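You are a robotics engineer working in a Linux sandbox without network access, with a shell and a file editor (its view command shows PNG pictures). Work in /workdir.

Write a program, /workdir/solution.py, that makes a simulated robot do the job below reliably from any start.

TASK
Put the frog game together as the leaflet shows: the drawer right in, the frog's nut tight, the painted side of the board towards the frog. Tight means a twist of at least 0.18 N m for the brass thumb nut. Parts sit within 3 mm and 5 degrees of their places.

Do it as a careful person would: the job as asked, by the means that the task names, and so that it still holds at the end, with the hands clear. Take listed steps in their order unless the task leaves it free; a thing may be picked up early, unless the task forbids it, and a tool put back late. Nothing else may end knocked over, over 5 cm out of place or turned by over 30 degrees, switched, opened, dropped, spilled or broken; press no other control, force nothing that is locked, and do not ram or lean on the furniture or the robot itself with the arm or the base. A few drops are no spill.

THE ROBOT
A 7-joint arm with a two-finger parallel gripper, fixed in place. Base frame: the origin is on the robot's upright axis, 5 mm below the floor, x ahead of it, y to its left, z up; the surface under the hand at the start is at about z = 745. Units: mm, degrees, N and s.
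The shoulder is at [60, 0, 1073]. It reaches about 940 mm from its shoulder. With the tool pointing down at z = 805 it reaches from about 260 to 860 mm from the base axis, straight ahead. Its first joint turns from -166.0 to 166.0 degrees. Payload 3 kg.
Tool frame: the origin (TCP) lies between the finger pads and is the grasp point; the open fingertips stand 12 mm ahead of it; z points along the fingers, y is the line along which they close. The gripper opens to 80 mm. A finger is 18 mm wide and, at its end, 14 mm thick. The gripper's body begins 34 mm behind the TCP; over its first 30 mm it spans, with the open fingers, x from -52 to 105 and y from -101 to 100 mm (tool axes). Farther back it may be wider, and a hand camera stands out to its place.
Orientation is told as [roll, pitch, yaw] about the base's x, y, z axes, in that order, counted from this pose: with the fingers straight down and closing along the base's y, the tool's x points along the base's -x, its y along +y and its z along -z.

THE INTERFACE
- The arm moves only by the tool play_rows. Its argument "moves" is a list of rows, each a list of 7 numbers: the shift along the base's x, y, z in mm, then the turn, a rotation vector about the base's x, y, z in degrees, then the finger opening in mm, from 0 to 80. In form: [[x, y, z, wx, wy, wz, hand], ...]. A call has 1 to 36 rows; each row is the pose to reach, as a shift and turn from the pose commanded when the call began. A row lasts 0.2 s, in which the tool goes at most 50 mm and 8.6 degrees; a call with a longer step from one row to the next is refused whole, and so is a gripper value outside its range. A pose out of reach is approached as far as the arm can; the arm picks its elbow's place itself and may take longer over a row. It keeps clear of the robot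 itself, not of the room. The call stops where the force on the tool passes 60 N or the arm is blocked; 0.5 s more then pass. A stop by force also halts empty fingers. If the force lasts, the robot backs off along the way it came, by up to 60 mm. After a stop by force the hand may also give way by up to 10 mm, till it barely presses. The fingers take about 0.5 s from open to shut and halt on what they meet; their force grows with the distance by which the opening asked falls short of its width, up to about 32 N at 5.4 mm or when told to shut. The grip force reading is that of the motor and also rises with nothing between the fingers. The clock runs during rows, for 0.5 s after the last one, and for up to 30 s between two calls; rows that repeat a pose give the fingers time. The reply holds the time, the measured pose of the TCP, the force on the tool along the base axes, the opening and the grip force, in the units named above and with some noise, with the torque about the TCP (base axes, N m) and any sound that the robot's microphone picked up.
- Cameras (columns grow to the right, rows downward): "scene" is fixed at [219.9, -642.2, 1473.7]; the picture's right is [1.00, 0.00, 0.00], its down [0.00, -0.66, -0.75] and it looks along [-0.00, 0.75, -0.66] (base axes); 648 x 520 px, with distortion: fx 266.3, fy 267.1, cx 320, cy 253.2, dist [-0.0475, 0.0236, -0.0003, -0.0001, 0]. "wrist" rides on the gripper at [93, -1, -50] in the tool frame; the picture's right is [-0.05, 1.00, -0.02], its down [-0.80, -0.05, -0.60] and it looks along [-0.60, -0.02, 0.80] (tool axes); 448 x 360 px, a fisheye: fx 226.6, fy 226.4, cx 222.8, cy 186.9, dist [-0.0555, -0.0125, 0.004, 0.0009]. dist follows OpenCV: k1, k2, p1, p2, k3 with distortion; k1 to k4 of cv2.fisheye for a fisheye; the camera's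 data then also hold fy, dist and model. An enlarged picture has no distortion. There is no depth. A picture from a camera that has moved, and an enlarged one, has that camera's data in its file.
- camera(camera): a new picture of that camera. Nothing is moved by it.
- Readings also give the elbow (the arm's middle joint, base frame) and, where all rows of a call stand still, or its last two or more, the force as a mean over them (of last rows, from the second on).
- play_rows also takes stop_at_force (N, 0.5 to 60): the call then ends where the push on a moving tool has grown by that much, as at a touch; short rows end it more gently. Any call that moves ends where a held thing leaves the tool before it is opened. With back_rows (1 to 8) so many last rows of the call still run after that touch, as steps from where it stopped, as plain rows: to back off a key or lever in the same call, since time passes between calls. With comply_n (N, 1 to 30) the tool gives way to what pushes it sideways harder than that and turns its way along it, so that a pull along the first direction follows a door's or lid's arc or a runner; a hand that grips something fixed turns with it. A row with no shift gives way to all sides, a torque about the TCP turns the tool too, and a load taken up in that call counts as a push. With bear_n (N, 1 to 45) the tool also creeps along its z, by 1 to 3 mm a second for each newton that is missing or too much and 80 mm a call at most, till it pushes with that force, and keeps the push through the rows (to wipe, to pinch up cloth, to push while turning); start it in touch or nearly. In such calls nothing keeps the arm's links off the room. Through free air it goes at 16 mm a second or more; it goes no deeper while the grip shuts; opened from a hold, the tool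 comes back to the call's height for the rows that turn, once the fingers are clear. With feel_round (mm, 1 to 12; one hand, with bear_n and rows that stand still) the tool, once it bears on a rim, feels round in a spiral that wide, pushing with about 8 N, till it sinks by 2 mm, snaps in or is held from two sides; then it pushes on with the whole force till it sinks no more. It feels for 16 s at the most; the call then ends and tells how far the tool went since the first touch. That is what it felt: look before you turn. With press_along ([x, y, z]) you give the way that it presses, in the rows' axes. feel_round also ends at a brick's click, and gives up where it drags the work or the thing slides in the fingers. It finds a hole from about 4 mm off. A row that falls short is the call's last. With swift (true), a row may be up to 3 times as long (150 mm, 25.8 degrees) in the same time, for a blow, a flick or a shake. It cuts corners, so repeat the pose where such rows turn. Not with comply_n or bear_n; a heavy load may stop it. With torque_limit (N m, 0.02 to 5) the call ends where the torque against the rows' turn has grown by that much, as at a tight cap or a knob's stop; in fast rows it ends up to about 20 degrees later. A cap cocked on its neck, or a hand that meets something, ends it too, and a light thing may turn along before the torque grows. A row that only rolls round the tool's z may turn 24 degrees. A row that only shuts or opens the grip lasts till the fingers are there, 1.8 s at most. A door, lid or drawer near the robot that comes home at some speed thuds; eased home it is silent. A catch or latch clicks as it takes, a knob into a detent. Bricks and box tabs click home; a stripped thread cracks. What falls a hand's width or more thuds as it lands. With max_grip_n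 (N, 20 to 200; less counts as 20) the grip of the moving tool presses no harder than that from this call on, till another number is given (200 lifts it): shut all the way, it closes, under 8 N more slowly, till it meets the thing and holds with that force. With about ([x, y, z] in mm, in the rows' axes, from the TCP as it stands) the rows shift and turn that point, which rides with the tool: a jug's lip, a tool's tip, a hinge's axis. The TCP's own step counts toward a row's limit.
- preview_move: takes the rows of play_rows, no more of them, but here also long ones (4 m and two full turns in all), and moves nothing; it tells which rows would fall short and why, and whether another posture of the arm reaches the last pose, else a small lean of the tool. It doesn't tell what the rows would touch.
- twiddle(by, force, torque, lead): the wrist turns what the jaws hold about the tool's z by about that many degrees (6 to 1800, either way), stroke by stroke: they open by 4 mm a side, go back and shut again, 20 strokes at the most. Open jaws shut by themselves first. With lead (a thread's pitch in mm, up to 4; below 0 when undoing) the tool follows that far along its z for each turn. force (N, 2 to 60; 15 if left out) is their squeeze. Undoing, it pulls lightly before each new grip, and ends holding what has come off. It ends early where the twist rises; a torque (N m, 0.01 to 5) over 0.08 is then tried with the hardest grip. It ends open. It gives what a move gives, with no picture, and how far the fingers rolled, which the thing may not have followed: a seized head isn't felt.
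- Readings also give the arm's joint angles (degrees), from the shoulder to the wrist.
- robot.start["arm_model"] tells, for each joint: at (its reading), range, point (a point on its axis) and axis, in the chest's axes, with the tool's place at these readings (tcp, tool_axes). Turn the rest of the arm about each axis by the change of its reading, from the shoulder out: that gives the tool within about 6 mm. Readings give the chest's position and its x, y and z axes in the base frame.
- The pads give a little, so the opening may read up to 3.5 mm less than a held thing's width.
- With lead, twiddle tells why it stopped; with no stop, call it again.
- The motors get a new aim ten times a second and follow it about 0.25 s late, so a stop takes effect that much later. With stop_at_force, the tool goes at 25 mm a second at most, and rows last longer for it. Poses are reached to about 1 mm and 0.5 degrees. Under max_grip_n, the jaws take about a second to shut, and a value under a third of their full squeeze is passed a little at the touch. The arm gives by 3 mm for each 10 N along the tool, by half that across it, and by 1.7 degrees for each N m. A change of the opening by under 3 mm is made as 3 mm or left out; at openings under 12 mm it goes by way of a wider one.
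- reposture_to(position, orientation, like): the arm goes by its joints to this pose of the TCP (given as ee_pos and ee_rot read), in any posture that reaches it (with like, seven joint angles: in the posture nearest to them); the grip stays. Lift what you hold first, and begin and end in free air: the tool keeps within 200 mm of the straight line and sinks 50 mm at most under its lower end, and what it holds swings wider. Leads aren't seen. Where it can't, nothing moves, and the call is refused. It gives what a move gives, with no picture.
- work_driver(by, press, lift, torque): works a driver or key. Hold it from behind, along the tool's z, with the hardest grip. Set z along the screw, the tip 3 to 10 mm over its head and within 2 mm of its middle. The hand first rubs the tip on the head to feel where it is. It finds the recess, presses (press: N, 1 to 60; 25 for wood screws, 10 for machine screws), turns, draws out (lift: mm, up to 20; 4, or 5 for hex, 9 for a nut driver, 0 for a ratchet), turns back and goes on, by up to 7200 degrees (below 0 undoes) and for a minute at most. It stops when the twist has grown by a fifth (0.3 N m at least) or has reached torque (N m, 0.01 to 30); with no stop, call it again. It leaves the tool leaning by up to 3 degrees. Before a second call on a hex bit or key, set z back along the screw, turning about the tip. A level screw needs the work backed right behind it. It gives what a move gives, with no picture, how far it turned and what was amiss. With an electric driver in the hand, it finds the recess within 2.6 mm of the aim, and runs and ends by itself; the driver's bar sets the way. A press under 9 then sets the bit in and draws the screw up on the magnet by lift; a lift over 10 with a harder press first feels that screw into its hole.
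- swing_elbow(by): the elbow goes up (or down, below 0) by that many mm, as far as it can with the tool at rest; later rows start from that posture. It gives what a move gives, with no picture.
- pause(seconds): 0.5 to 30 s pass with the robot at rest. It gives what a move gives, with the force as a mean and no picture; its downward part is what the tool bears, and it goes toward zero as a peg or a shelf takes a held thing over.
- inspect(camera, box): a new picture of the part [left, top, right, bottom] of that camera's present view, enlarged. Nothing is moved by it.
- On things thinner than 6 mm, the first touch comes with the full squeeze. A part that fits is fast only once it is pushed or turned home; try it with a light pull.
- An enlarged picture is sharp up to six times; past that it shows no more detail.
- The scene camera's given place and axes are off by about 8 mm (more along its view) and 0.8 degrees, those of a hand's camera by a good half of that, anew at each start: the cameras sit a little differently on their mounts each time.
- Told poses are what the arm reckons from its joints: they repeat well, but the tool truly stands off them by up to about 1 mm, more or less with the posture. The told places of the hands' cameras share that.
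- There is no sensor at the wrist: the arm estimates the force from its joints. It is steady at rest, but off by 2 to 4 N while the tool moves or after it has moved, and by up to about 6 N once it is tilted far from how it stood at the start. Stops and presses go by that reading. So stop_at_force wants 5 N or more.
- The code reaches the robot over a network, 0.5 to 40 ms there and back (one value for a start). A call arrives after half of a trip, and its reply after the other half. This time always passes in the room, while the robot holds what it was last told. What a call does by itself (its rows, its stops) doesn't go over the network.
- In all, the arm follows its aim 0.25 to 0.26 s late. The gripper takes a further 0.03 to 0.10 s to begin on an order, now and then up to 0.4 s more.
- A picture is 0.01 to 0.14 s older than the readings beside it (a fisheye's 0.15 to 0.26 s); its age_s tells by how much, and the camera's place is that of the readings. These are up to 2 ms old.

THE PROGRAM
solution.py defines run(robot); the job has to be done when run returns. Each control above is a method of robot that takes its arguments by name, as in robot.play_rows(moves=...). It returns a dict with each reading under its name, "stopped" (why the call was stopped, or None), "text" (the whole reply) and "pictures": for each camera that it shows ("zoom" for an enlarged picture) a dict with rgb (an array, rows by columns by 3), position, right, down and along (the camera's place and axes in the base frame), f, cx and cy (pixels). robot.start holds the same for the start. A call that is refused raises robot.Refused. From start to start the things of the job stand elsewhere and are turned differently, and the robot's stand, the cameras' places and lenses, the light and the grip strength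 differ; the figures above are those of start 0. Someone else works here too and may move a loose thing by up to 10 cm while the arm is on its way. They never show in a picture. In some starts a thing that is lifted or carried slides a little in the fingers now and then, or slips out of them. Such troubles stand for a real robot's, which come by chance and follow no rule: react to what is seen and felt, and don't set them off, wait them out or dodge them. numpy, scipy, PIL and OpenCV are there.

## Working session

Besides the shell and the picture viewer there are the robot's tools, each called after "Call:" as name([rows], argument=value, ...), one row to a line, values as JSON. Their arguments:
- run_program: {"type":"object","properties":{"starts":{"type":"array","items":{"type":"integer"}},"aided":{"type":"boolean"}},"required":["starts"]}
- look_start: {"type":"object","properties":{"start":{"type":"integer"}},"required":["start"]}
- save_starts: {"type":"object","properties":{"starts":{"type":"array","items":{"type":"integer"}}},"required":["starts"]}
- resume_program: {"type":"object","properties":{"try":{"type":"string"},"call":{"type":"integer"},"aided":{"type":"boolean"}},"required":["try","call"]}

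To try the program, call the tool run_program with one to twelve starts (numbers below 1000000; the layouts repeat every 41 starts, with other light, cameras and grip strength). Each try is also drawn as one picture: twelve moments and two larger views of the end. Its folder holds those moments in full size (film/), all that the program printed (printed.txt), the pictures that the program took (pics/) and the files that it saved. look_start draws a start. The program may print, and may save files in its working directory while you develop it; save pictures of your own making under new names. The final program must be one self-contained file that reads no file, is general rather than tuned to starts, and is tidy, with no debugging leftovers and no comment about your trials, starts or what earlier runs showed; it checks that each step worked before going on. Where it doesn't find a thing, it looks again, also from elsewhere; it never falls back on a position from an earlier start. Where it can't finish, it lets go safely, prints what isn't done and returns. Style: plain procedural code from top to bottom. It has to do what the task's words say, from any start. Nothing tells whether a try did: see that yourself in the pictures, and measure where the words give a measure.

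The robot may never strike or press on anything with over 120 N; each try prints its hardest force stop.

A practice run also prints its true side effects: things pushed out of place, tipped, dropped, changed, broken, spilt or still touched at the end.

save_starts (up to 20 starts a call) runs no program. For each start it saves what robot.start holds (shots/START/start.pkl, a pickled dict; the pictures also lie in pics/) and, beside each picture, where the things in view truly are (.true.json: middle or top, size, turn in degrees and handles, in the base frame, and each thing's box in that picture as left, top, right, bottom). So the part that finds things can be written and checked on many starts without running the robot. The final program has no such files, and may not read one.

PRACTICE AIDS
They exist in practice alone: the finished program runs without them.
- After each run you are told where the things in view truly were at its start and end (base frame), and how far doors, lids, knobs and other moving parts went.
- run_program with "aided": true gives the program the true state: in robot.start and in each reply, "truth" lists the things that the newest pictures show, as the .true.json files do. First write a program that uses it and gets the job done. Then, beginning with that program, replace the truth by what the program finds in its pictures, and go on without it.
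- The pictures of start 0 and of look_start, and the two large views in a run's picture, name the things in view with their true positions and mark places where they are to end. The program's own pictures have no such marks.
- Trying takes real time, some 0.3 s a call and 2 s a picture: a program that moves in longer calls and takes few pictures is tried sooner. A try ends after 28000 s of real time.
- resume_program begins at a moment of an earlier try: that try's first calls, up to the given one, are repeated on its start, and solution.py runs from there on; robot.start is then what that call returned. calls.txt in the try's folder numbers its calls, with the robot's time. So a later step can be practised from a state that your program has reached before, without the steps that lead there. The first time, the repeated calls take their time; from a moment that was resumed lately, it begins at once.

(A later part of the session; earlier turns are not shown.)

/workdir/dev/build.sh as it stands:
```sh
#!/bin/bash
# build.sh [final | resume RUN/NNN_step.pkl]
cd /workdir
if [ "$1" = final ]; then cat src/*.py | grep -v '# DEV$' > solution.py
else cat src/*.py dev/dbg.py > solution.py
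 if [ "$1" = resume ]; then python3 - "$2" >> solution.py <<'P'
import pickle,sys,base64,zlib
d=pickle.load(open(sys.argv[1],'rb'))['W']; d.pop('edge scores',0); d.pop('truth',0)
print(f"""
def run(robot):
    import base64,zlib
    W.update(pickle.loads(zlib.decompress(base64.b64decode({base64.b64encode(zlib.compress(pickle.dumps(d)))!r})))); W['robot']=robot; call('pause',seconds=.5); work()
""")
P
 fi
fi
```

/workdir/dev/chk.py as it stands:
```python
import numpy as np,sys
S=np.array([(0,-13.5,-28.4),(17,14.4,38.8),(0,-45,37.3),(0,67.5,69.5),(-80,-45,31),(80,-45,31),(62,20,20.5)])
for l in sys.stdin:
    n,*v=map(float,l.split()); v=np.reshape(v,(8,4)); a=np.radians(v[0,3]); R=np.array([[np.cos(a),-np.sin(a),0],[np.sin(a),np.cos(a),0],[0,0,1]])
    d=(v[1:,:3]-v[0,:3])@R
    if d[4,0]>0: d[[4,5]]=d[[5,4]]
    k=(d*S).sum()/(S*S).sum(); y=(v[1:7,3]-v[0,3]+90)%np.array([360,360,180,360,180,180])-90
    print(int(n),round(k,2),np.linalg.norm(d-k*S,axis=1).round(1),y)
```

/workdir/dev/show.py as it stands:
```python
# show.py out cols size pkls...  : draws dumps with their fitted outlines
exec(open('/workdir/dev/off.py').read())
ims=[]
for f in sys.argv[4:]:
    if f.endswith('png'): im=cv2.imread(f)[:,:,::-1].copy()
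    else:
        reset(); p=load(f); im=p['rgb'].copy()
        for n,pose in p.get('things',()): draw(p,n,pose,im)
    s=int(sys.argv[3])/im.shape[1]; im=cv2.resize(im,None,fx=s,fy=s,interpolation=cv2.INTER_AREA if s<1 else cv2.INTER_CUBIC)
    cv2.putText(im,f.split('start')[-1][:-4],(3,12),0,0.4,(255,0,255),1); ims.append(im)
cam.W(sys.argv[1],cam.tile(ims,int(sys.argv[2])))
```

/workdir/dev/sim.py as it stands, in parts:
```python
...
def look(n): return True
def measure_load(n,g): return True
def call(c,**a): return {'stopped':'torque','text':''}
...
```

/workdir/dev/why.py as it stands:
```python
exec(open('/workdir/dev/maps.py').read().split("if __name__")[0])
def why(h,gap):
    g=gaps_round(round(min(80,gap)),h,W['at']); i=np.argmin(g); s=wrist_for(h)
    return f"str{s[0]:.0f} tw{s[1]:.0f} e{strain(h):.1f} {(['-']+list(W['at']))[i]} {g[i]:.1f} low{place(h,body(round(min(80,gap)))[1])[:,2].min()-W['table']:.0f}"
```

```bash
cd /workdir && sed -i "s/^def measure_load(n,g): return True/def measure_load(n,g): return True\ndef see_how_it_lies(n,g): OUT.append('LOOSE'); return True\nimport os\nif os.environ.get('NOHID'): hidden=lambda *a: 0/" dev/sim.py && (OMP_NUM_THREADS=1 python3 dev/sim.py 1 2 3 4 5 6 25 27 37 33 > /tmp/n.txt 2>&1 & NOHID=1 OMP_NUM_THREADS=1 python3 dev/sim.py 1 2 3 4 5 6 25 27 37 33 > /tmp/o.txt 2>&1; wait); cat /tmp/o.txt; echo; cat /tmp/n.txt; echo "122 670 383 800 -131 660 391 773 -131 671 361 838 -131 636 410 836 -131 718 340 867 -131 586 353 830 49 689 468 830 49 645 325 820 -63" | python3 dev/chk.py
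```

```text
1 10s aside-drawer(0:16) drawer:1 frog:1 nut:8 aside-wheel(0:16) LOOSE wheel:3 first:7 second:7 board:2
2 11s slide5 aside-drawer(0:16) drawer:1 frog:1 nut:6 wheel:3 first:9 second:8 board:2
3 9s slide10 drawer:1 frog:1 nut:9 wheel:4 first:14 second:12 board:2
4 10s slide16 drawer:8 frog:2 nut:6 wheel:3 first:11 second:10 board:3
5 12s slide20 drawer:8 frog:1 nut:6 wheel:12 first:8 second:7 board:11
6 11s slide9 drawer:1 frog:2 nut:6 wheel:5 first:9 second:7 board:29 !pick_up:8-board
25 12s slide23 drawer:4 frog:8 nut:6 wheel:2 first:8 second:43 board:3
27 10s aside-wheel(0:16) drawer:5 frog:1 nut:9 wheel:1 first:10 second:8 board:4
37 10s slide20 drawer:1 frog:1 nut:7 wheel:22 first:14 second:14 board:2
33 13s slide6 drawer:10 frog:1 nut:8 wheel:22 first:7 second:5 board:5

1 11s aside-drawer(0:16) drawer:1 frog:1 nut:8 aside-wheel(0:16) LOOSE wheel:3 first:9 second:9 board:2
2 12s slide5 aside-drawer(0:16) drawer:1 frog:1 nut:6 wheel:3 first:11 second:10 board:2
3 11s slide10 drawer:1 frog:1 nut:9 wheel:4 first:16 second:14 board:2
4 12s slide16 drawer:8 frog:2 nut:6 wheel:3 first:13 second:12 board:3
5 11s slide20 drawer:8 frog:1 nut:6 wheel:12 first:10 second:9 board:11
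6 11s slide9 drawer:1 frog:2 nut:6 wheel:5 first:11 second:9 board:29 !pick_up:8-board
25 13s slide23 drawer:4 frog:8 nut:6 wheel:2 first:10 second:45 board:3
27 12s aside-wheel(0:16) drawer:5 frog:1 nut:19 wheel:1 first:12 second:10 board:4
37 12s slide20 drawer:1 frog:1 nut:7 wheel:22 first:16 second:16 board:2
33 10s slide6 drawer:10 frog:1 nut:8 wheel:22 first:9 second:7 board:5
122 0.96 [0.7 1.5 1.9 1.1 1.9 0.8 0.6] [0. 0. 0. 0. 0. 0.]
```

```bash
cd /workdir && dev/build.sh final && python3 -m py_compile solution.py && grep -nE "log\(|dump\(|DEV|pickle|open\(" solution.py; awk 'length>120' solution.py; wc -l solution.py; python3 -m pyflakes solution.py 2>&1 | head
```

```text
451:            "gaudy": ramp(rich, 0.15, 0.27) * ramp(bright, 0.06, 0.14), "light": np.log(bright + 0.03),
1635 solution.py
python3.13: No module named pyflakes
```

Call:
run_program(starts=[132,133,134,135,136,137,138,139,140,141,142,143])

```text
start 132: the simulator could not run this start; take another

start 133: the simulator could not run this start; take another

start 134: the simulator could not run this start; take another

start 135: the simulator could not run this start; take another

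start 136: the simulator could not run this start; take another

start 137: the simulator could not run this start; take another

start 138: the simulator could not run this start; take another

start 139: the simulator could not run this start; take another

start 140: the simulator could not run this start; take another

start 141: the simulator could not run this start; take another

start 142: the simulator could not run this start; take another

start 143: the simulator could not run this start; take another
```

```bash
cd /workdir; df -h /workdir /tmp; df -i /workdir; du -sh runs; free -m; ps aux --sort=-%mem | head -8 | cut -c1-170; ls -d runs/04[5-9]*; python3 -c "import solution; print(solution.run)"
```

```text
Filesystem      Size  Used Avail Use% Mounted on
/dev/vda        252G   15G   67G  19% /
/dev/vda        252G   15G   67G  19% /
Filesystem       Inodes IUsed    IFree IUse% Mounted on
/dev/vda       16777216 76471 16700745    1% /
14G	runs
               total        used        free      shared  buff/cache   available
Mem:            3983         397        3433          13         419        3586
Swap:              0           0           0
USER       PID %CPU %MEM    VSZ   RSS TTY      STAT START   TIME COMMAND
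root         1  0.5  0.3  67368 14712 ?        S<Ll 00:54   6:35 /process_api --firecracker-init --addr 0.0.0.0:2024 --max-ws-buffer-size 32768 --block-local-connections 
agent      448  0.0  0.1   6280  5320 ?        Ss   00:54   0:00 bash /dev/fd/3
agent    14164  0.0  0.1   7112  4212 ?        R    20:51   0:00 ps aux --sort=-%mem
agent    14156  0.0  0.0   6280  3544 ?        S    20:51   0:00 bash /dev/fd/3
agent    14166  0.0  0.0   7696  3368 ?        S    20:51   0:00 cut -c1-170
agent    14165  0.0  0.0   7696  3248 ?        S    20:51   0:00 head -8
runs/045_start122
runs/046_start134
runs/046_start136
runs/046_start139
runs/046_start141
<function run at 0x7f7ef6138860>
```

```bash
cd /workdir && ls -laR runs/046_* | head -40
```

```text
runs/046_start134:
total 96
drwxr-xr-x   4 agent agent  4096 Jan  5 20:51 .
drwxr-xr-x 192 agent agent  4096 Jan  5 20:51 ..
drwxr-xr-x   2 agent agent  4096 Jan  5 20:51 .link
drwxr-xr-x   2 agent agent  4096 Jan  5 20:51 pics
-rw-r--r--   1 agent agent     0 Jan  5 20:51 printed.txt
-rw-r--r--   1 agent agent 79949 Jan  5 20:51 solution.py

runs/046_start134/.link:
total 76
drwxr-xr-x 2 agent agent 4096 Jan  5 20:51 .
drwxr-xr-x 4 agent agent 4096 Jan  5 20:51 ..
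-rw-r--r-- 1 agent agent 1573 Jan  1  1970 answer0
-rw-r--r-- 1 agent agent  853 Jan  1  1970 answer1
-rw-r--r-- 1 agent agent  917 Jan  1  1970 answer2
-rw-r--r-- 1 agent agent  865 Jan  1  1970 answer3
-rw-r--r-- 1 agent agent   88 Jan  1  1970 answer4
-rw-r--r-- 1 agent agent  865 Jan  1  1970 answer5
-rw-r--r-- 1 agent agent  166 Jan  1  1970 answer6
-rw-r--r-- 1 agent agent  863 Jan  1  1970 answer7
-rw-r--r-- 1 agent agent   58 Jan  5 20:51 call1
-rw-r--r-- 1 agent agent  280 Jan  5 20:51 call2
-rw-r--r-- 1 agent agent   58 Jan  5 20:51 call3
-rw-r--r-- 1 agent agent   62 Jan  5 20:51 call4
-rw-r--r-- 1 agent agent   58 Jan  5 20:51 call5
-rw-r--r-- 1 agent agent  147 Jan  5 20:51 call6
-rw-r--r-- 1 agent agent   58 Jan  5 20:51 call7
-rw-r--r-- 1 agent agent  150 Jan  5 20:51 call8
-rw-r--r-- 1 agent agent    6 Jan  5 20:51 pid
-rw-r--r-- 1 agent agent    0 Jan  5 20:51 up

runs/046_start134/pics:
total 1180
drwxr-xr-x 2 agent agent   4096 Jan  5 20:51 .
drwxr-xr-x 4 agent agent   4096 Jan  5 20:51 ..
-rw-r--r-- 1 agent agent    273 Jan  1  1970 000_scene.json
-rw-r--r-- 1 agent agent 466837 Jan  1  1970 000_scene.png
-rw-r--r-- 1 agent agent    271 Jan  1  1970 000_wrist.json
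-rw-r--r-- 1 agent agent 220658 Jan  1  1970 000_wrist.png
```

Call:
run_program(starts=[144,145,146,147,148,149,150,151,152,153,154,155])

```text
start 144: the program ran to its end; ended at 1522 s after 700 calls; force stops 0; side effects: none; picture: runs/047_start144/film.png
truly, at the start (base frame, mm): frog game case middle [468.0, 303.0, 795.0], turned 59.0 degrees; scoring drawer middle [259.0, 607.0, 760.0], turned -152.0 degrees; green frog middle [546.0, 81.0, 767.0], turned 88.0 degrees; paddle wheel middle [399.0, 522.0, 752.0], turned 62.0 degrees; painted back board middle [799.0, 209.0, 801.0], turned 168.0 degrees; brass hoop middle [686.0, 166.0, 775.0], turned 159.0 degrees; brass hoop middle [764.0, 136.0, 775.0], turned 159.0 degrees; brass thumb nut middle [687.0, 28.0, 746.0], turned -52.0 degrees
truly, at the end (base frame, mm): frog game case middle [435.0, 479.0, 795.0], turned -128.0 degrees; scoring drawer middle [425.0, 487.0, 769.0], turned -128.0 degrees; green frog middle [437.0, 458.0, 831.0], turned -129.0 degrees; paddle wheel middle [401.0, 504.0, 830.0], turned 52.0 degrees; painted back board middle [485.0, 440.0, 860.0], turned -128.0 degrees; brass hoop middle [356.0, 446.0, 824.0], turned 52.0 degrees; brass hoop middle [449.0, 564.0, 824.0], turned -128.0 degrees; brass thumb nut middle [414.0, 422.0, 814.0], turned -154.0 degrees; leaflet middle [707.0, 561.0, 879.0], turned -37.0 degrees

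start 145: the program ran to its end; ended at 914 s after 423 calls; force stops 0; side effects: none; picture: runs/047_start145/film.png
truly, at the start (base frame, mm): frog game case middle [445.0, 256.0, 800.0], turned 20.0 degrees; scoring drawer middle [206.0, 471.0, 762.0], turned 127.0 degrees; green frog middle [521.0, 17.0, 769.0], turned 46.0 degrees; paddle wheel middle [448.0, 524.0, 752.0], turned -24.0 degrees; painted back board middle [763.0, 158.0, 807.0], turned 158.0 degrees; brass hoop middle [597.0, 136.0, 779.0], turned 118.0 degrees; brass hoop middle [641.0, 54.0, 779.0], turned 118.0 degrees; brass thumb nut middle [647.0, -65.0, 746.0], turned -114.0 degrees; drilled block middle [619.0, 95.0, 748.0], turned -62.0 degrees; leaflet middle [694.0, 515.0, 876.0], turned -54.0 degrees
truly, at the end (base frame, mm): frog game case middle [475.0, 340.0, 800.0], turned -25.0 degrees; scoring drawer middle [469.0, 327.0, 771.0], turned -25.0 degrees; green frog middle [497.0, 348.0, 840.0], turned -25.0 degrees; paddle wheel middle [456.0, 299.0, 839.0], turned 155.0 degrees; painted back board middle [505.0, 402.0, 872.0], turned -25.0 degrees; brass hoop middle [529.0, 263.0, 832.0], turned 155.0 degrees; brass hoop middle [381.0, 334.0, 832.0], turned 154.0 degrees; brass thumb nut middle [541.0, 332.0, 821.0], turned -165.0 degrees; drilled block middle [619.0, 95.0, 748.0], turned -62.0 degrees; leaflet middle [694.0, 515.0, 876.0], turned -54.0 degrees; grooved block middle [763.0, 157.0, 753.0], turned -22.0 degrees

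start 146: the program ran to its end; ended at 1198 s after 569 calls; force stops 0; side effects: none; picture: runs/047_start146/film.png
truly, at the start (base frame, mm): frog game case middle [467.0, 404.0, 807.0], turned -132.0 degrees; scoring drawer middle [211.0, 590.0, 767.0], turned 22.0 degrees; green frog middle [556.0, 178.0, 774.0], turned 98.0 degrees; paddle wheel middle [367.0, 726.0, 757.0], turned -95.0 degrees; painted back board middle [717.0, 290.0, 814.0], turned 141.0 degrees; brass hoop middle [648.0, 232.0, 784.0], turned 139.0 degrees; brass hoop middle [721.0, 168.0, 784.0], turned 139.0 degrees; brass thumb nut middle [740.0, 75.0, 750.0], turned 59.0 degrees; drilled block middle [684.0, 200.0, 752.0], turned -41.0 degrees
truly, at the end (base frame, mm): frog game case middle [469.0, 400.0, 807.0], turned -132.0 degrees; scoring drawer middle [458.0, 411.0, 776.0], turned -132.0 degrees; green frog middle [470.0, 376.0, 849.0], turned -132.0 degrees; paddle wheel middle [433.0, 433.0, 847.0], turned 48.0 degrees; painted back board middle [522.0, 351.0, 882.0], turned -132.0 degrees; brass hoop middle [375.0, 369.0, 840.0], turned 47.0 degrees; brass hoop middle [491.0, 497.0, 840.0], turned -132.0 degrees; brass thumb nut middle [440.0, 336.0, 829.0], turned -160.0 degrees; leaflet middle [637.0, 646.0, 879.0], turned -44.0 degrees; drilled block middle [683.0, 201.0, 752.0], turned -41.0 degrees

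start 147: the program ran to its end; ended at 1144 s after 526 calls; force stops 0; side effects: rana drawer was dropped, not set down; picture: runs/047_start147/film.png
truly, at the start (base frame, mm): frog game case middle [209.0, 445.0, 802.0], turned -33.0 degrees; scoring drawer middle [39.0, 660.0, 767.0], turned -72.0 degrees; green frog middle [541.0, 383.0, 774.0], turned 152.0 degrees; paddle wheel middle [300.0, 560.0, 758.0], turned 8.0 degrees; painted back board middle [619.0, 515.0, 808.0], turned 120.0 degrees; brass hoop middle [377.0, 282.0, 782.0], turned -98.0 degrees; brass hoop middle [388.0, 366.0, 782.0], turned -98.0 degrees; brass thumb nut middle [519.0, 248.0, 753.0], turned -34.0 degrees
truly, at the end (base frame, mm): frog game case middle [259.0, 432.0, 811.0], turned -44.0 degrees; scoring drawer middle [515.0, 465.0, 796.0], turned 120.0 degrees; green frog middle [542.0, 380.0, 774.0], turned 151.0 degrees; paddle wheel middle [73.0, 729.0, 758.0], turned 151.0 degrees; painted back board middle [618.0, 514.0, 808.0], turned 120.0 degrees; brass hoop middle [374.0, 282.0, 782.0], turned -97.0 degrees; brass hoop middle [386.0, 365.0, 782.0], turned -97.0 degrees; brass thumb nut middle [519.0, 248.0, 753.0], turned -34.0 degrees; grooved block middle [618.0, 514.0, 758.0], turned -60.0 degrees
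Not fitted: drawer, frog, nut, wheel, first hoop, second hoop, board

start 148: the program ran to its end; ended at 912 s after 433 calls; force stops 0; side effects: none; picture: runs/047_start148/film.png
truly, at the start (base frame, mm): frog game case middle [619.0, 367.0, 805.0], turned -150.0 degrees; scoring drawer middle [349.0, 542.0, 767.0], turned 167.0 degrees; green frog middle [625.0, 87.0, 774.0], turned 150.0 degrees; paddle wheel middle [591.0, 509.0, 757.0], turned 167.0 degrees; painted back board middle [844.0, 226.0, 812.0], turned 134.0 degrees; brass hoop middle [703.0, 219.0, 783.0], turned 135.0 degrees; brass hoop middle [769.0, 154.0, 783.0], turned 135.0 degrees; brass thumb nut middle [723.0, -31.0, 751.0], turned 61.0 degrees
truly, at the end (base frame, mm): frog game case middle [518.0, 299.0, 805.0], turned -41.0 degrees; scoring drawer middle [509.0, 288.0, 776.0], turned -41.0 degrees; green frog middle [542.0, 300.0, 845.0], turned -41.0 degrees; paddle wheel middle [488.0, 263.0, 843.0], turned 139.0 degrees; painted back board middle [564.0, 350.0, 876.0], turned -41.0 degrees; brass hoop middle [550.0, 210.0, 836.0], turned -41.0 degrees; brass hoop middle [427.0, 318.0, 836.0], turned 139.0 degrees; brass thumb nut middle [580.0, 272.0, 826.0], turned 147.0 degrees; drilled block middle [735.0, 187.0, 753.0], turned -45.0 degrees; grooved block middle [844.0, 225.0, 757.0], turned -46.0 degrees

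start 149: the program ran to its end; ended at 893 s after 444 calls; force stops 0; side effects: none; picture: runs/047_start149/film.png
truly, at the start (base frame, mm): frog game case middle [572.0, 251.0, 795.0], turned -58.0 degrees; scoring drawer middle [310.0, 426.0, 761.0], turned -178.0 degrees; green frog middle [473.0, 74.0, 767.0], turned -58.0 degrees; paddle wheel middle [386.0, 146.0, 752.0], turned 180.0 degrees; painted back board middle [790.0, 71.0, 801.0], turned 130.0 degrees; brass hoop middle [620.0, 74.0, 775.0], turned 150.0 degrees; brass hoop middle [692.0, 32.0, 775.0], turned 150.0 degrees; brass thumb nut middle [575.0, -64.0, 746.0], turned -108.0 degrees; drilled block middle [656.0, 53.0, 748.0], turned -30.0 degrees; grooved block middle [790.0, 71.0, 752.0], turned -50.0 degrees
truly, at the end (base frame, mm): frog game case middle [526.0, 295.0, 795.0], turned -128.0 degrees; scoring drawer middle [516.0, 303.0, 769.0], turned -128.0 degrees; green frog middle [528.0, 274.0, 831.0], turned -128.0 degrees; paddle wheel middle [493.0, 321.0, 830.0], turned 52.0 degrees; painted back board middle [575.0, 256.0, 859.0], turned -128.0 degrees; brass hoop middle [447.0, 262.0, 824.0], turned 52.0 degrees; brass hoop middle [539.0, 379.0, 824.0], turned -128.0 degrees; brass thumb nut middle [505.0, 238.0, 814.0], turned -166.0 degrees; leaflet middle [747.0, 451.0, 881.0], turned -48.0 degrees; drilled block middle [656.0, 53.0, 748.0], turned -30.0 degrees

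start 150: the program ran to its end; ended at 1772 s after 859 calls; force stops 0; side effects: none; picture: runs/047_start150/film.png
truly, at the start (base frame, mm): frog game case middle [695.0, 314.0, 789.0], turned -68.0 degrees; scoring drawer middle [492.0, 594.0, 753.0], turned -141.0 degrees; green frog middle [599.0, 47.0, 760.0], turned -19.0 degrees; paddle wheel middle [465.0, 192.0, 744.0], turned 147.0 degrees; painted back board middle [883.0, 29.0, 795.0], turned 124.0 degrees; brass hoop middle [757.0, -23.0, 769.0], turned 83.0 degrees; brass hoop middle [746.0, -111.0, 769.0], turned 83.0 degrees; brass thumb nut middle [697.0, -99.0, 738.0], turned -132.0 degrees
truly, at the end (base frame, mm): frog game case middle [697.0, 313.0, 789.0], turned -68.0 degrees; scoring drawer middle [685.0, 308.0, 762.0], turned -68.0 degrees; green frog middle [717.0, 304.0, 827.0], turned -68.0 degrees; paddle wheel middle [657.0, 297.0, 826.0], turned -68.0 degrees; painted back board middle [883.0, 29.0, 795.0], turned 124.0 degrees; brass hoop middle [757.0, -24.0, 769.0], turned 83.0 degrees; brass hoop middle [635.0, 375.0, 771.0], turned 51.0 degrees; brass thumb nut middle [738.0, 264.0, 809.0], turned 53.0 degrees; leaflet middle [943.0, 391.0, 856.0], turned -57.0 degrees
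Not fitted: first hoop, second hoop, board

start 151: the program ran to its end; ended at 1189 s after 580 calls; force stops 0; side effects: none; picture: runs/047_start151/film.png
truly, at the start (base frame, mm): frog game case middle [511.0, 333.0, 804.0], turned 120.0 degrees; scoring drawer middle [450.0, 637.0, 767.0], turned 141.0 degrees; green frog middle [636.0, 117.0, 774.0], turned 9.0 degrees; paddle wheel middle [637.0, 430.0, 758.0], turned -100.0 degrees; painted back board middle [780.0, 293.0, 810.0], turned 165.0 degrees; brass hoop middle [714.0, 218.0, 783.0], turned 151.0 degrees; brass hoop middle [790.0, 176.0, 783.0], turned 151.0 degrees; brass thumb nut middle [768.0, -19.0, 753.0], turned 113.0 degrees
truly, at the end (base frame, mm): frog game case middle [412.0, 400.0, 804.0], turned 139.0 degrees; scoring drawer middle [421.0, 410.0, 776.0], turned 139.0 degrees; green frog middle [390.0, 399.0, 841.0], turned 139.0 degrees; paddle wheel middle [441.0, 433.0, 840.0], turned 139.0 degrees; painted back board middle [369.0, 350.0, 871.0], turned 139.0 degrees; brass hoop middle [382.0, 483.0, 834.0], turned 139.0 degrees; brass hoop middle [499.0, 382.0, 834.0], turned 140.0 degrees; brass thumb nut middle [354.0, 424.0, 824.0], turned -90.0 degrees; grooved block middle [780.0, 293.0, 759.0], turned -16.0 degrees; leaflet middle [845.0, 550.0, 883.0], turned -48.0 degrees; drilled block middle [752.0, 197.0, 755.0], turned -29.0 degrees

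start 152: the program ran to its end; ended at 1274 s after 592 calls; force stops 0; side effects: none; picture: runs/047_start152/film.png
truly, at the start (base frame, mm): frog game case middle [513.0, 472.0, 796.0], turned 38.0 degrees; scoring drawer middle [337.0, 607.0, 760.0], turned 137.0 degrees; green frog middle [545.0, 264.0, 767.0], turned 32.0 degrees; paddle wheel middle [649.0, 352.0, 751.0], turned -69.0 degrees; painted back board middle [784.0, 276.0, 802.0], turned 124.0 degrees; brass hoop middle [671.0, 208.0, 776.0], turned 152.0 degrees; brass hoop middle [747.0, 166.0, 776.0], turned 152.0 degrees; brass thumb nut middle [692.0, 47.0, 746.0], turned -113.0 degrees
truly, at the end (base frame, mm): frog game case middle [475.0, 432.0, 796.0], turned -134.0 degrees; scoring drawer middle [466.0, 441.0, 769.0], turned -134.0 degrees; green frog middle [475.0, 410.0, 834.0], turned -134.0 degrees; paddle wheel middle [444.0, 462.0, 832.0], turned 46.0 degrees; painted back board middle [521.0, 387.0, 863.0], turned -134.0 degrees; brass hoop middle [390.0, 406.0, 826.0], turned -134.0 degrees; brass hoop middle [497.0, 518.0, 826.0], turned -134.0 degrees; brass thumb nut middle [448.0, 375.0, 816.0], turned -49.0 degrees; leaflet middle [773.0, 595.0, 871.0], turned -50.0 degrees

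start 153: the program ran to its end; ended at 962 s after 442 calls; force stops 0; side effects: none; picture: runs/047_start153/film.png
truly, at the start (base frame, mm): frog game case middle [97.0, 628.0, 803.0], turned -1.0 degrees; scoring drawer middle [-308.0, 634.0, 764.0], turned 133.0 degrees; green frog middle [172.0, 400.0, 771.0], turned 147.0 degrees; paddle wheel middle [63.0, 449.0, 754.0], turned -70.0 degrees; painted back board middle [369.0, 706.0, 810.0], turned 145.0 degrees; brass hoop middle [321.0, 565.0, 781.0], turned 4.0 degrees; brass hoop middle [414.0, 572.0, 781.0], turned -176.0 degrees; brass thumb nut middle [348.0, 336.0, 748.0], turned 53.0 degrees; drilled block middle [367.0, 568.0, 750.0], turned 4.0 degrees
truly, at the end (base frame, mm): frog game case middle [-34.0, 664.0, 803.0], turned -19.0 degrees; scoring drawer middle [-39.0, 651.0, 773.0], turned -19.0 degrees; green frog middle [-12.0, 675.0, 843.0], turned -18.0 degrees; paddle wheel middle [-49.0, 619.0, 842.0], turned 161.0 degrees; painted back board middle [-11.0, 730.0, 875.0], turned -19.0 degrees; brass hoop middle [-128.0, 647.0, 835.0], turned 161.0 degrees; brass hoop middle [30.0, 593.0, 835.0], turned -19.0 degrees; brass thumb nut middle [34.0, 663.0, 824.0], turned -157.0 degrees; leaflet middle [-1.0, 879.0, 864.0], turned -4.0 degrees

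start 154: the program ran to its end; ended at 1717 s after 847 calls; force stops 0; side effects: rana hoop1 on the floor; picture: runs/047_start154/film.png
truly, at the start (base frame, mm): frog game case middle [532.0, 251.0, 803.0], turned -18.0 degrees; scoring drawer middle [285.0, 366.0, 767.0], turned -120.0 degrees; green frog middle [579.0, -11.0, 774.0], turned -43.0 degrees; paddle wheel middle [390.0, 506.0, 758.0], turned 137.0 degrees; painted back board middle [782.0, 100.0, 809.0], turned 105.0 degrees; brass hoop middle [677.0, 54.0, 783.0], turned 143.0 degrees; brass hoop middle [747.0, 2.0, 783.0], turned 143.0 degrees; brass thumb nut middle [685.0, -55.0, 752.0], turned -95.0 degrees; leaflet middle [655.0, 495.0, 877.0], turned -46.0 degrees
truly, at the end (base frame, mm): frog game case middle [533.0, 252.0, 803.0], turned -18.0 degrees; scoring drawer middle [528.0, 240.0, 776.0], turned -18.0 degrees; green frog middle [552.0, 262.0, 841.0], turned -18.0 degrees; paddle wheel middle [520.0, 211.0, 839.0], turned 162.0 degrees; painted back board middle [782.0, 100.0, 809.0], turned 105.0 degrees; brass hoop middle [675.0, 55.0, 783.0], turned 143.0 degrees; brass thumb nut middle [596.0, 253.0, 823.0], turned 174.0 degrees; leaflet middle [655.0, 495.0, 877.0], turned -46.0 degrees; drilled block middle [709.0, 29.0, 754.0], turned -37.0 degrees; grooved block middle [782.0, 100.0, 758.0], turned -75.0 degrees
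Not fitted: first hoop, second hoop, board

start 155: the program ran to its end; ended at 1356 s after 669 calls; force stops 0; side effects: rana nut on the floor; picture: runs/047_start155/film.png
truly, at the start (base frame, mm): frog game case middle [561.0, 488.0, 801.0], turned 155.0 degrees; scoring drawer middle [275.0, 646.0, 765.0], turned 17.0 degrees; green frog middle [549.0, 291.0, 772.0], turned 146.0 degrees; paddle wheel middle [460.0, 758.0, 756.0], turned -109.0 degrees; painted back board middle [761.0, 326.0, 808.0], turned 143.0 degrees; brass hoop middle [661.0, 300.0, 781.0], turned 127.0 degrees; brass hoop middle [714.0, 230.0, 781.0], turned 127.0 degrees; brass thumb nut middle [583.0, 173.0, 750.0], turned -131.0 degrees
truly, at the end (base frame, mm): frog game case middle [463.0, 478.0, 801.0], turned -146.0 degrees; scoring drawer middle [456.0, 489.0, 774.0], turned -146.0 degrees; green frog middle [458.0, 456.0, 839.0], turned -146.0 degrees; paddle wheel middle [460.0, 758.0, 756.0], turned -109.0 degrees; painted back board middle [761.0, 326.0, 808.0], turned 143.0 degrees; brass hoop middle [661.0, 300.0, 781.0], turned 127.0 degrees; brass hoop middle [714.0, 230.0, 781.0], turned 127.0 degrees; drilled block middle [687.0, 265.0, 752.0], turned -53.0 degrees; grooved block middle [761.0, 326.0, 756.0], turned -37.0 degrees; leaflet middle [792.0, 623.0, 872.0], turned -47.0 degrees
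Not fitted: nut, wheel, first hoop, second hoop, board
```

View /workdir/runs/047_start147/film.png

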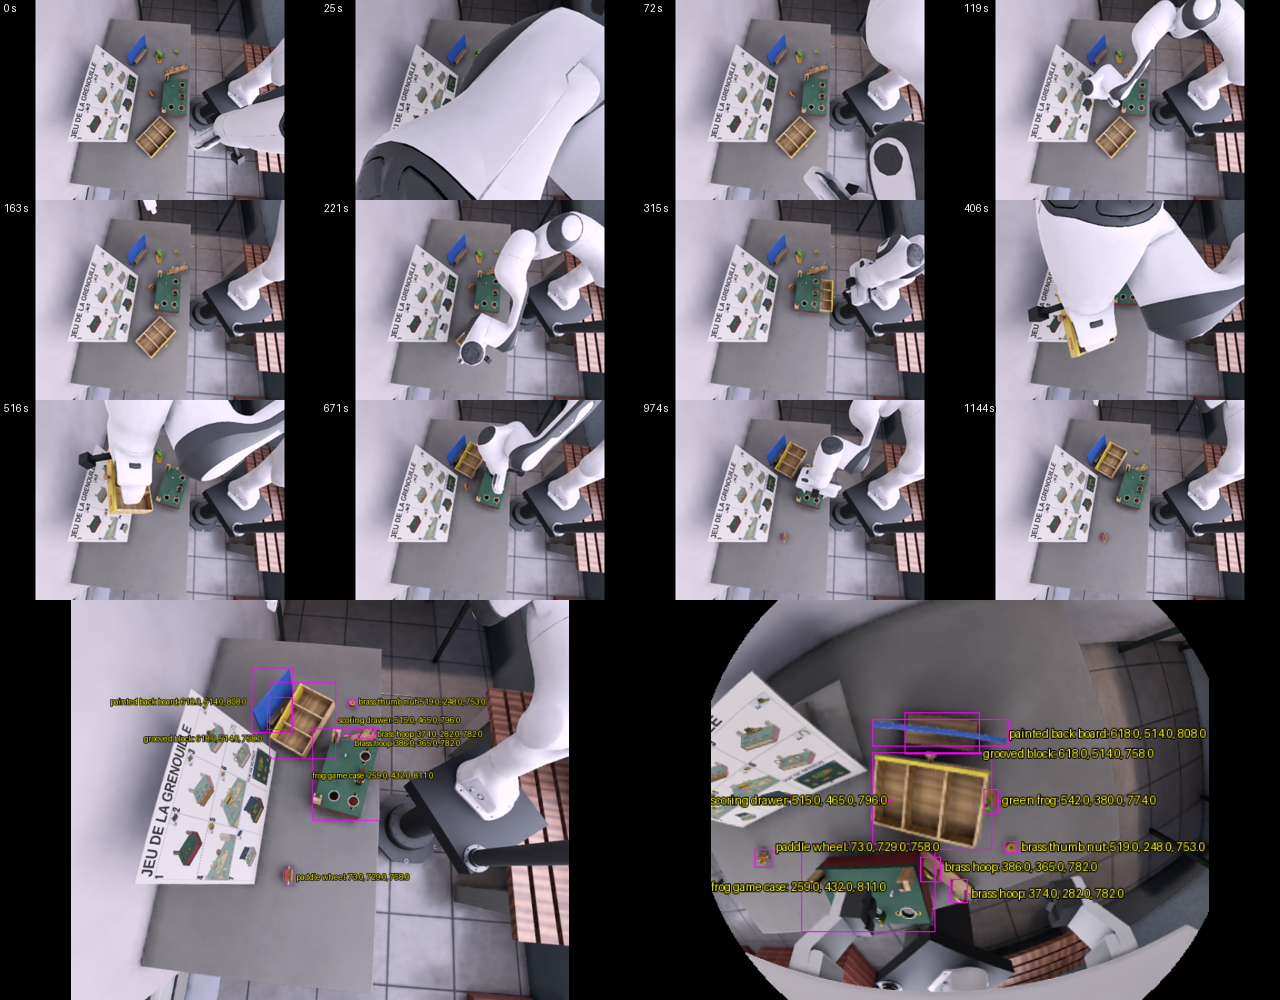

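View /workdir/runs/047_start150/film.png

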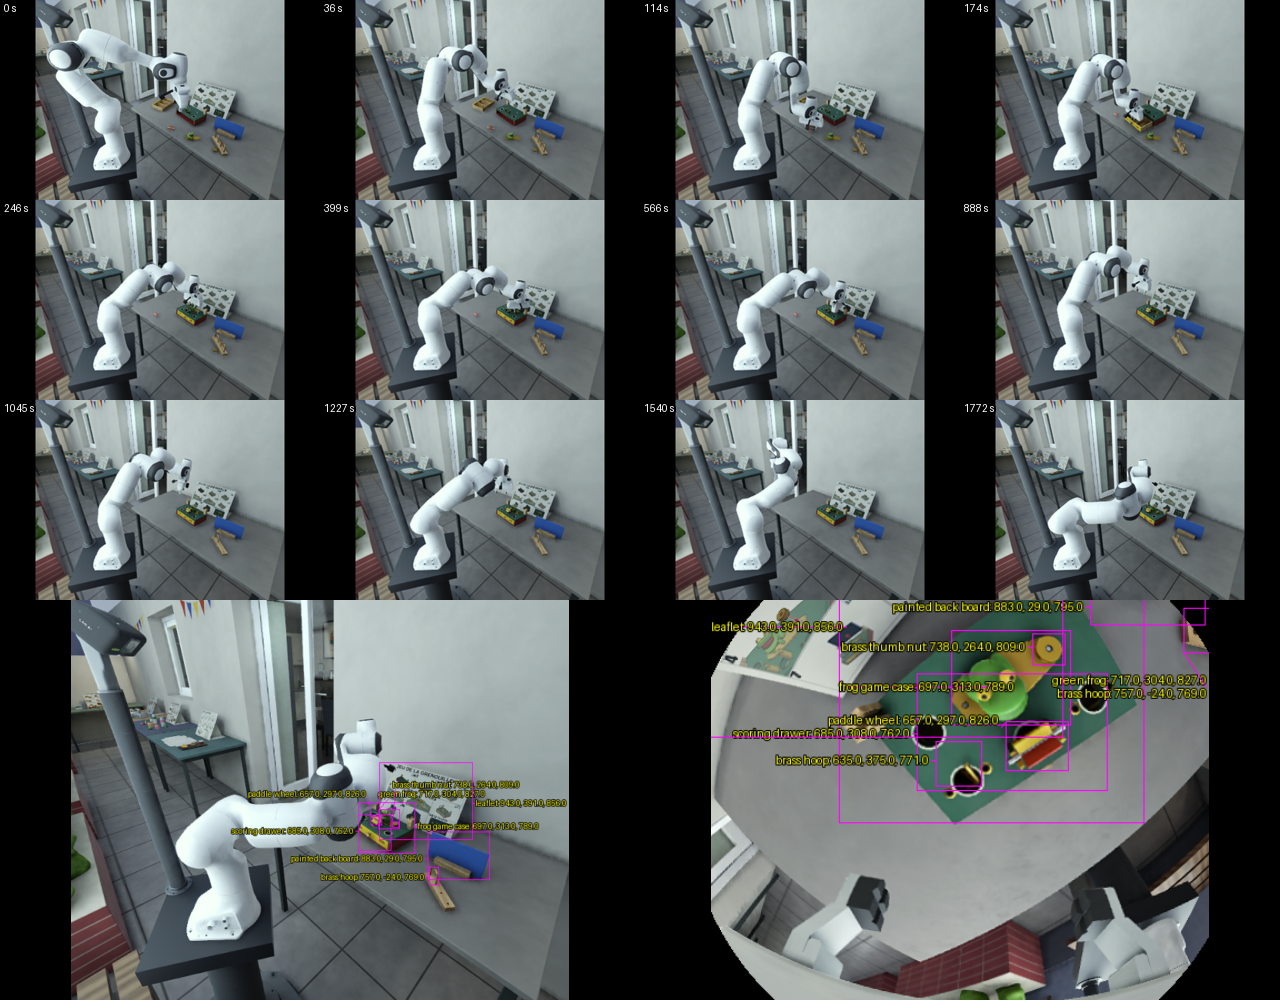

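```bash
cd /workdir; for s in 147 150 154 155; do ls runs/047_start$s/pics | grep png | tr '\n' ' ' | sed 's/_zoom.png//g'; echo; ls runs/047_start$s/film | tr '\n' ' '; echo; done
```

```text
000_scene.png 000_wrist.png 004_wrist.png 006 009 011 015_wrist.png 019_wrist.png 022_wrist.png 026_wrist.png 030 034 038 041 045 049 052 056 060 063 067 071 082 094 101 104 108 111 115 118 122 125 129 141 144 156 159 169 172 175 179 182 185 189 202 205 208 212 216 219 223 230 234 237 240 243 247 250 255 258 261 264 268 271 274 278 281 284 287 290 294 297 304 307 310 313 316 319 323 329 332 335 338 342 345 348 355 357 360 362 365 367 373 376 379 383 386 389 392 395 406 415 424 427 430 433 436 439 443 451 454 457 460 463 466 470 478 481 484 487 490 493 497 505 508 511 514 517 520 524 532 535 538 541 544 547 551 559 562 565 568 571 574 
00_0s.png 01_25s.png 02_72s.png 03_119s.png 04_163s.png 05_221s.png 06_315s.png 07_406s.png 08_516s.png 09_671s.png 10_974s.png 11_1144s.png 
000_scene.png 000_wrist.png 004_wrist.png 006 008 011 014_wrist.png 018_wrist.png 021_wrist.png 025_wrist.png 029 033 037 041 045 049 052 056 060 063 067 071 079 091 094 098 107 111 121 124 132 134 137 140 152 154 158 160 172 174 178 181 193 195 199 201 296 298 301 304 316 318 322 324 335 337 341 344 355 357 361 363 374 380 383 386 390 393 396 400 403 407 410 412 415 417 420 422 428 431 434 438 441 444 447 450 453 457 459 462 464 467 469 475 478 481 484 487 491 494 497 500 503 505 509 511 514 516 522 525 528 531 534 537 542 545 548 551 553 556 558 561 563 569 572 575 579 582 585 588 591 594 597 599 602 604 608 610 616 619 622 625 628 631 634 638 641 644 646 649 651 654 656 662 665 668 671 674 677 682 685 688 691 693 696 698 701 703 709 712 715 718 721 725 728 731 734 737 739 742 744 747 749 755 758 761 765 768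 771 774 777 780 783 785 788 790 793 795 801 804 808 811 814 817 821 824 827 830 832 835 837 840 842 849 852 855 858 861 864 867 870 873 876 878 881 883 886 888 895 898 901 904 907 910 913 916 919 
00_0s.png 01_36s.png 02_114s.png 03_174s.png 04_246s.png 05_399s.png 06_566s.png 07_888s.png 08_1045s.png 09_1227s.png 10_1540s.png 11_1772s.png 
000_scene.png 000_wrist.png 004_wrist.png 006 009 011 015_wrist.png 019_wrist.png 022_wrist.png 026_wrist.png 030 034 038 041 045 049 052 056 060 063 067 071 082 094 097 101 112 116 128 131 139 141 144 147 157 159 163 165 177 179 183 186 195 197 201 203 307 309 312 315 324 326 330 332 340 342 345 348 364 367 370 373 376 380 384 387 390 393 395 399 401 404 406 412 415 418 421 424 428 431 434 437 440 442 445 447 451 453 459 462 465 468 471 474 479 482 485 488 490 493 495 498 500 506 509 513 516 519 522 526 529 532 536 538 541 543 546 548 554 557 560 563 566 569 573 576 579 582 584 587 589 592 594 600 603 606 610 613 616 620 623 626 629 631 634 636 639 641 648 651 654 657 660 663 667 670 673 677 679 682 684 687 689 695 698 701 704 707 710 713 717 720 723 725 728 730 733 735 741 744 747 750 753 756 761 764 767 770 772 775 777 780 782 788 791 794 797 800 803 808 811 814 817 819 822 824 827 829 835 838 841 844 847 850 854 857 860 863 865 868 870 873 875 881 884 887 890 893 896 901 904 907 
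00_0s.png 01_35s.png 02_117s.png 03_181s.png 04_255s.png 05_411s.png 06_580s.png 07_889s.png 08_1046s.png 09_1233s.png 10_1535s.png 11_1717s.png 
000_scene.png 000_wrist.png 004_wrist.png 006 009 011 014_wrist.png 018_wrist.png 021_wrist.png 025_wrist.png 029 033 037 040 044 048 051 055 059 062 066 080 084 087 095 107 110 114 126 130 142 145 153 155 158 161 173 175 180 182 194 196 199 203 219 222 225 229 232 235 240 243 246 250 257 265 268 271 274 278 281 285 288 291 294 302 309 312 315 319 322 325 330 333 336 339 346 353 356 359 362 365 369 373 376 380 383 390 397 401 404 407 410 413 417 420 423 426 433 441 444 447 450 453 456 461 464 467 470 477 483 487 490 493 496 499 503 507 510 513 520 527 530 533 537 540 543 546 549 552 555 563 570 573 576 579 582 585 590 593 596 599 606 612 615 618 622 625 628 632 635 638 641 648 656 659 662 665 668 671 674 678 681 684 691 698 701 704 707 710 713 718 721 724 
00_0s.png 01_41s.png 02_109s.png 03_171s.png 04_241s.png 05_337s.png 06_430s.png 07_594s.png 08_821s.png 09_1018s.png 10_1197s.png 11_1356s.png 
```

```bash
cd /workdir && R=runs/047_start147/pics; python3 dev/show.py /tmp/a.png 6 260 $(for n in 129 141 144 156 159 169 172 175 179 182 185 189 202 205 208 212 216 219 223 230 234 237 240 243 247 250 255 258 261 264; do echo $R/${n}_zoom.png; done); R=runs/047_start150/pics; Q=runs/047_start154/pics; P=runs/047_start155/pics; python3 dev/show.py /tmp/b.png 6 260 $(for n in 341 344 355 357 361 363 374 380 400 403 407 410; do echo $R/${n}_zoom.png; done) $(for n in 345 348 364 367 370 373; do echo $Q/${n}_zoom.png; done) $(for n in 199 203 219 222 225 229; do echo $P/${n}_zoom.png; done)
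```

```text
(no output)
```

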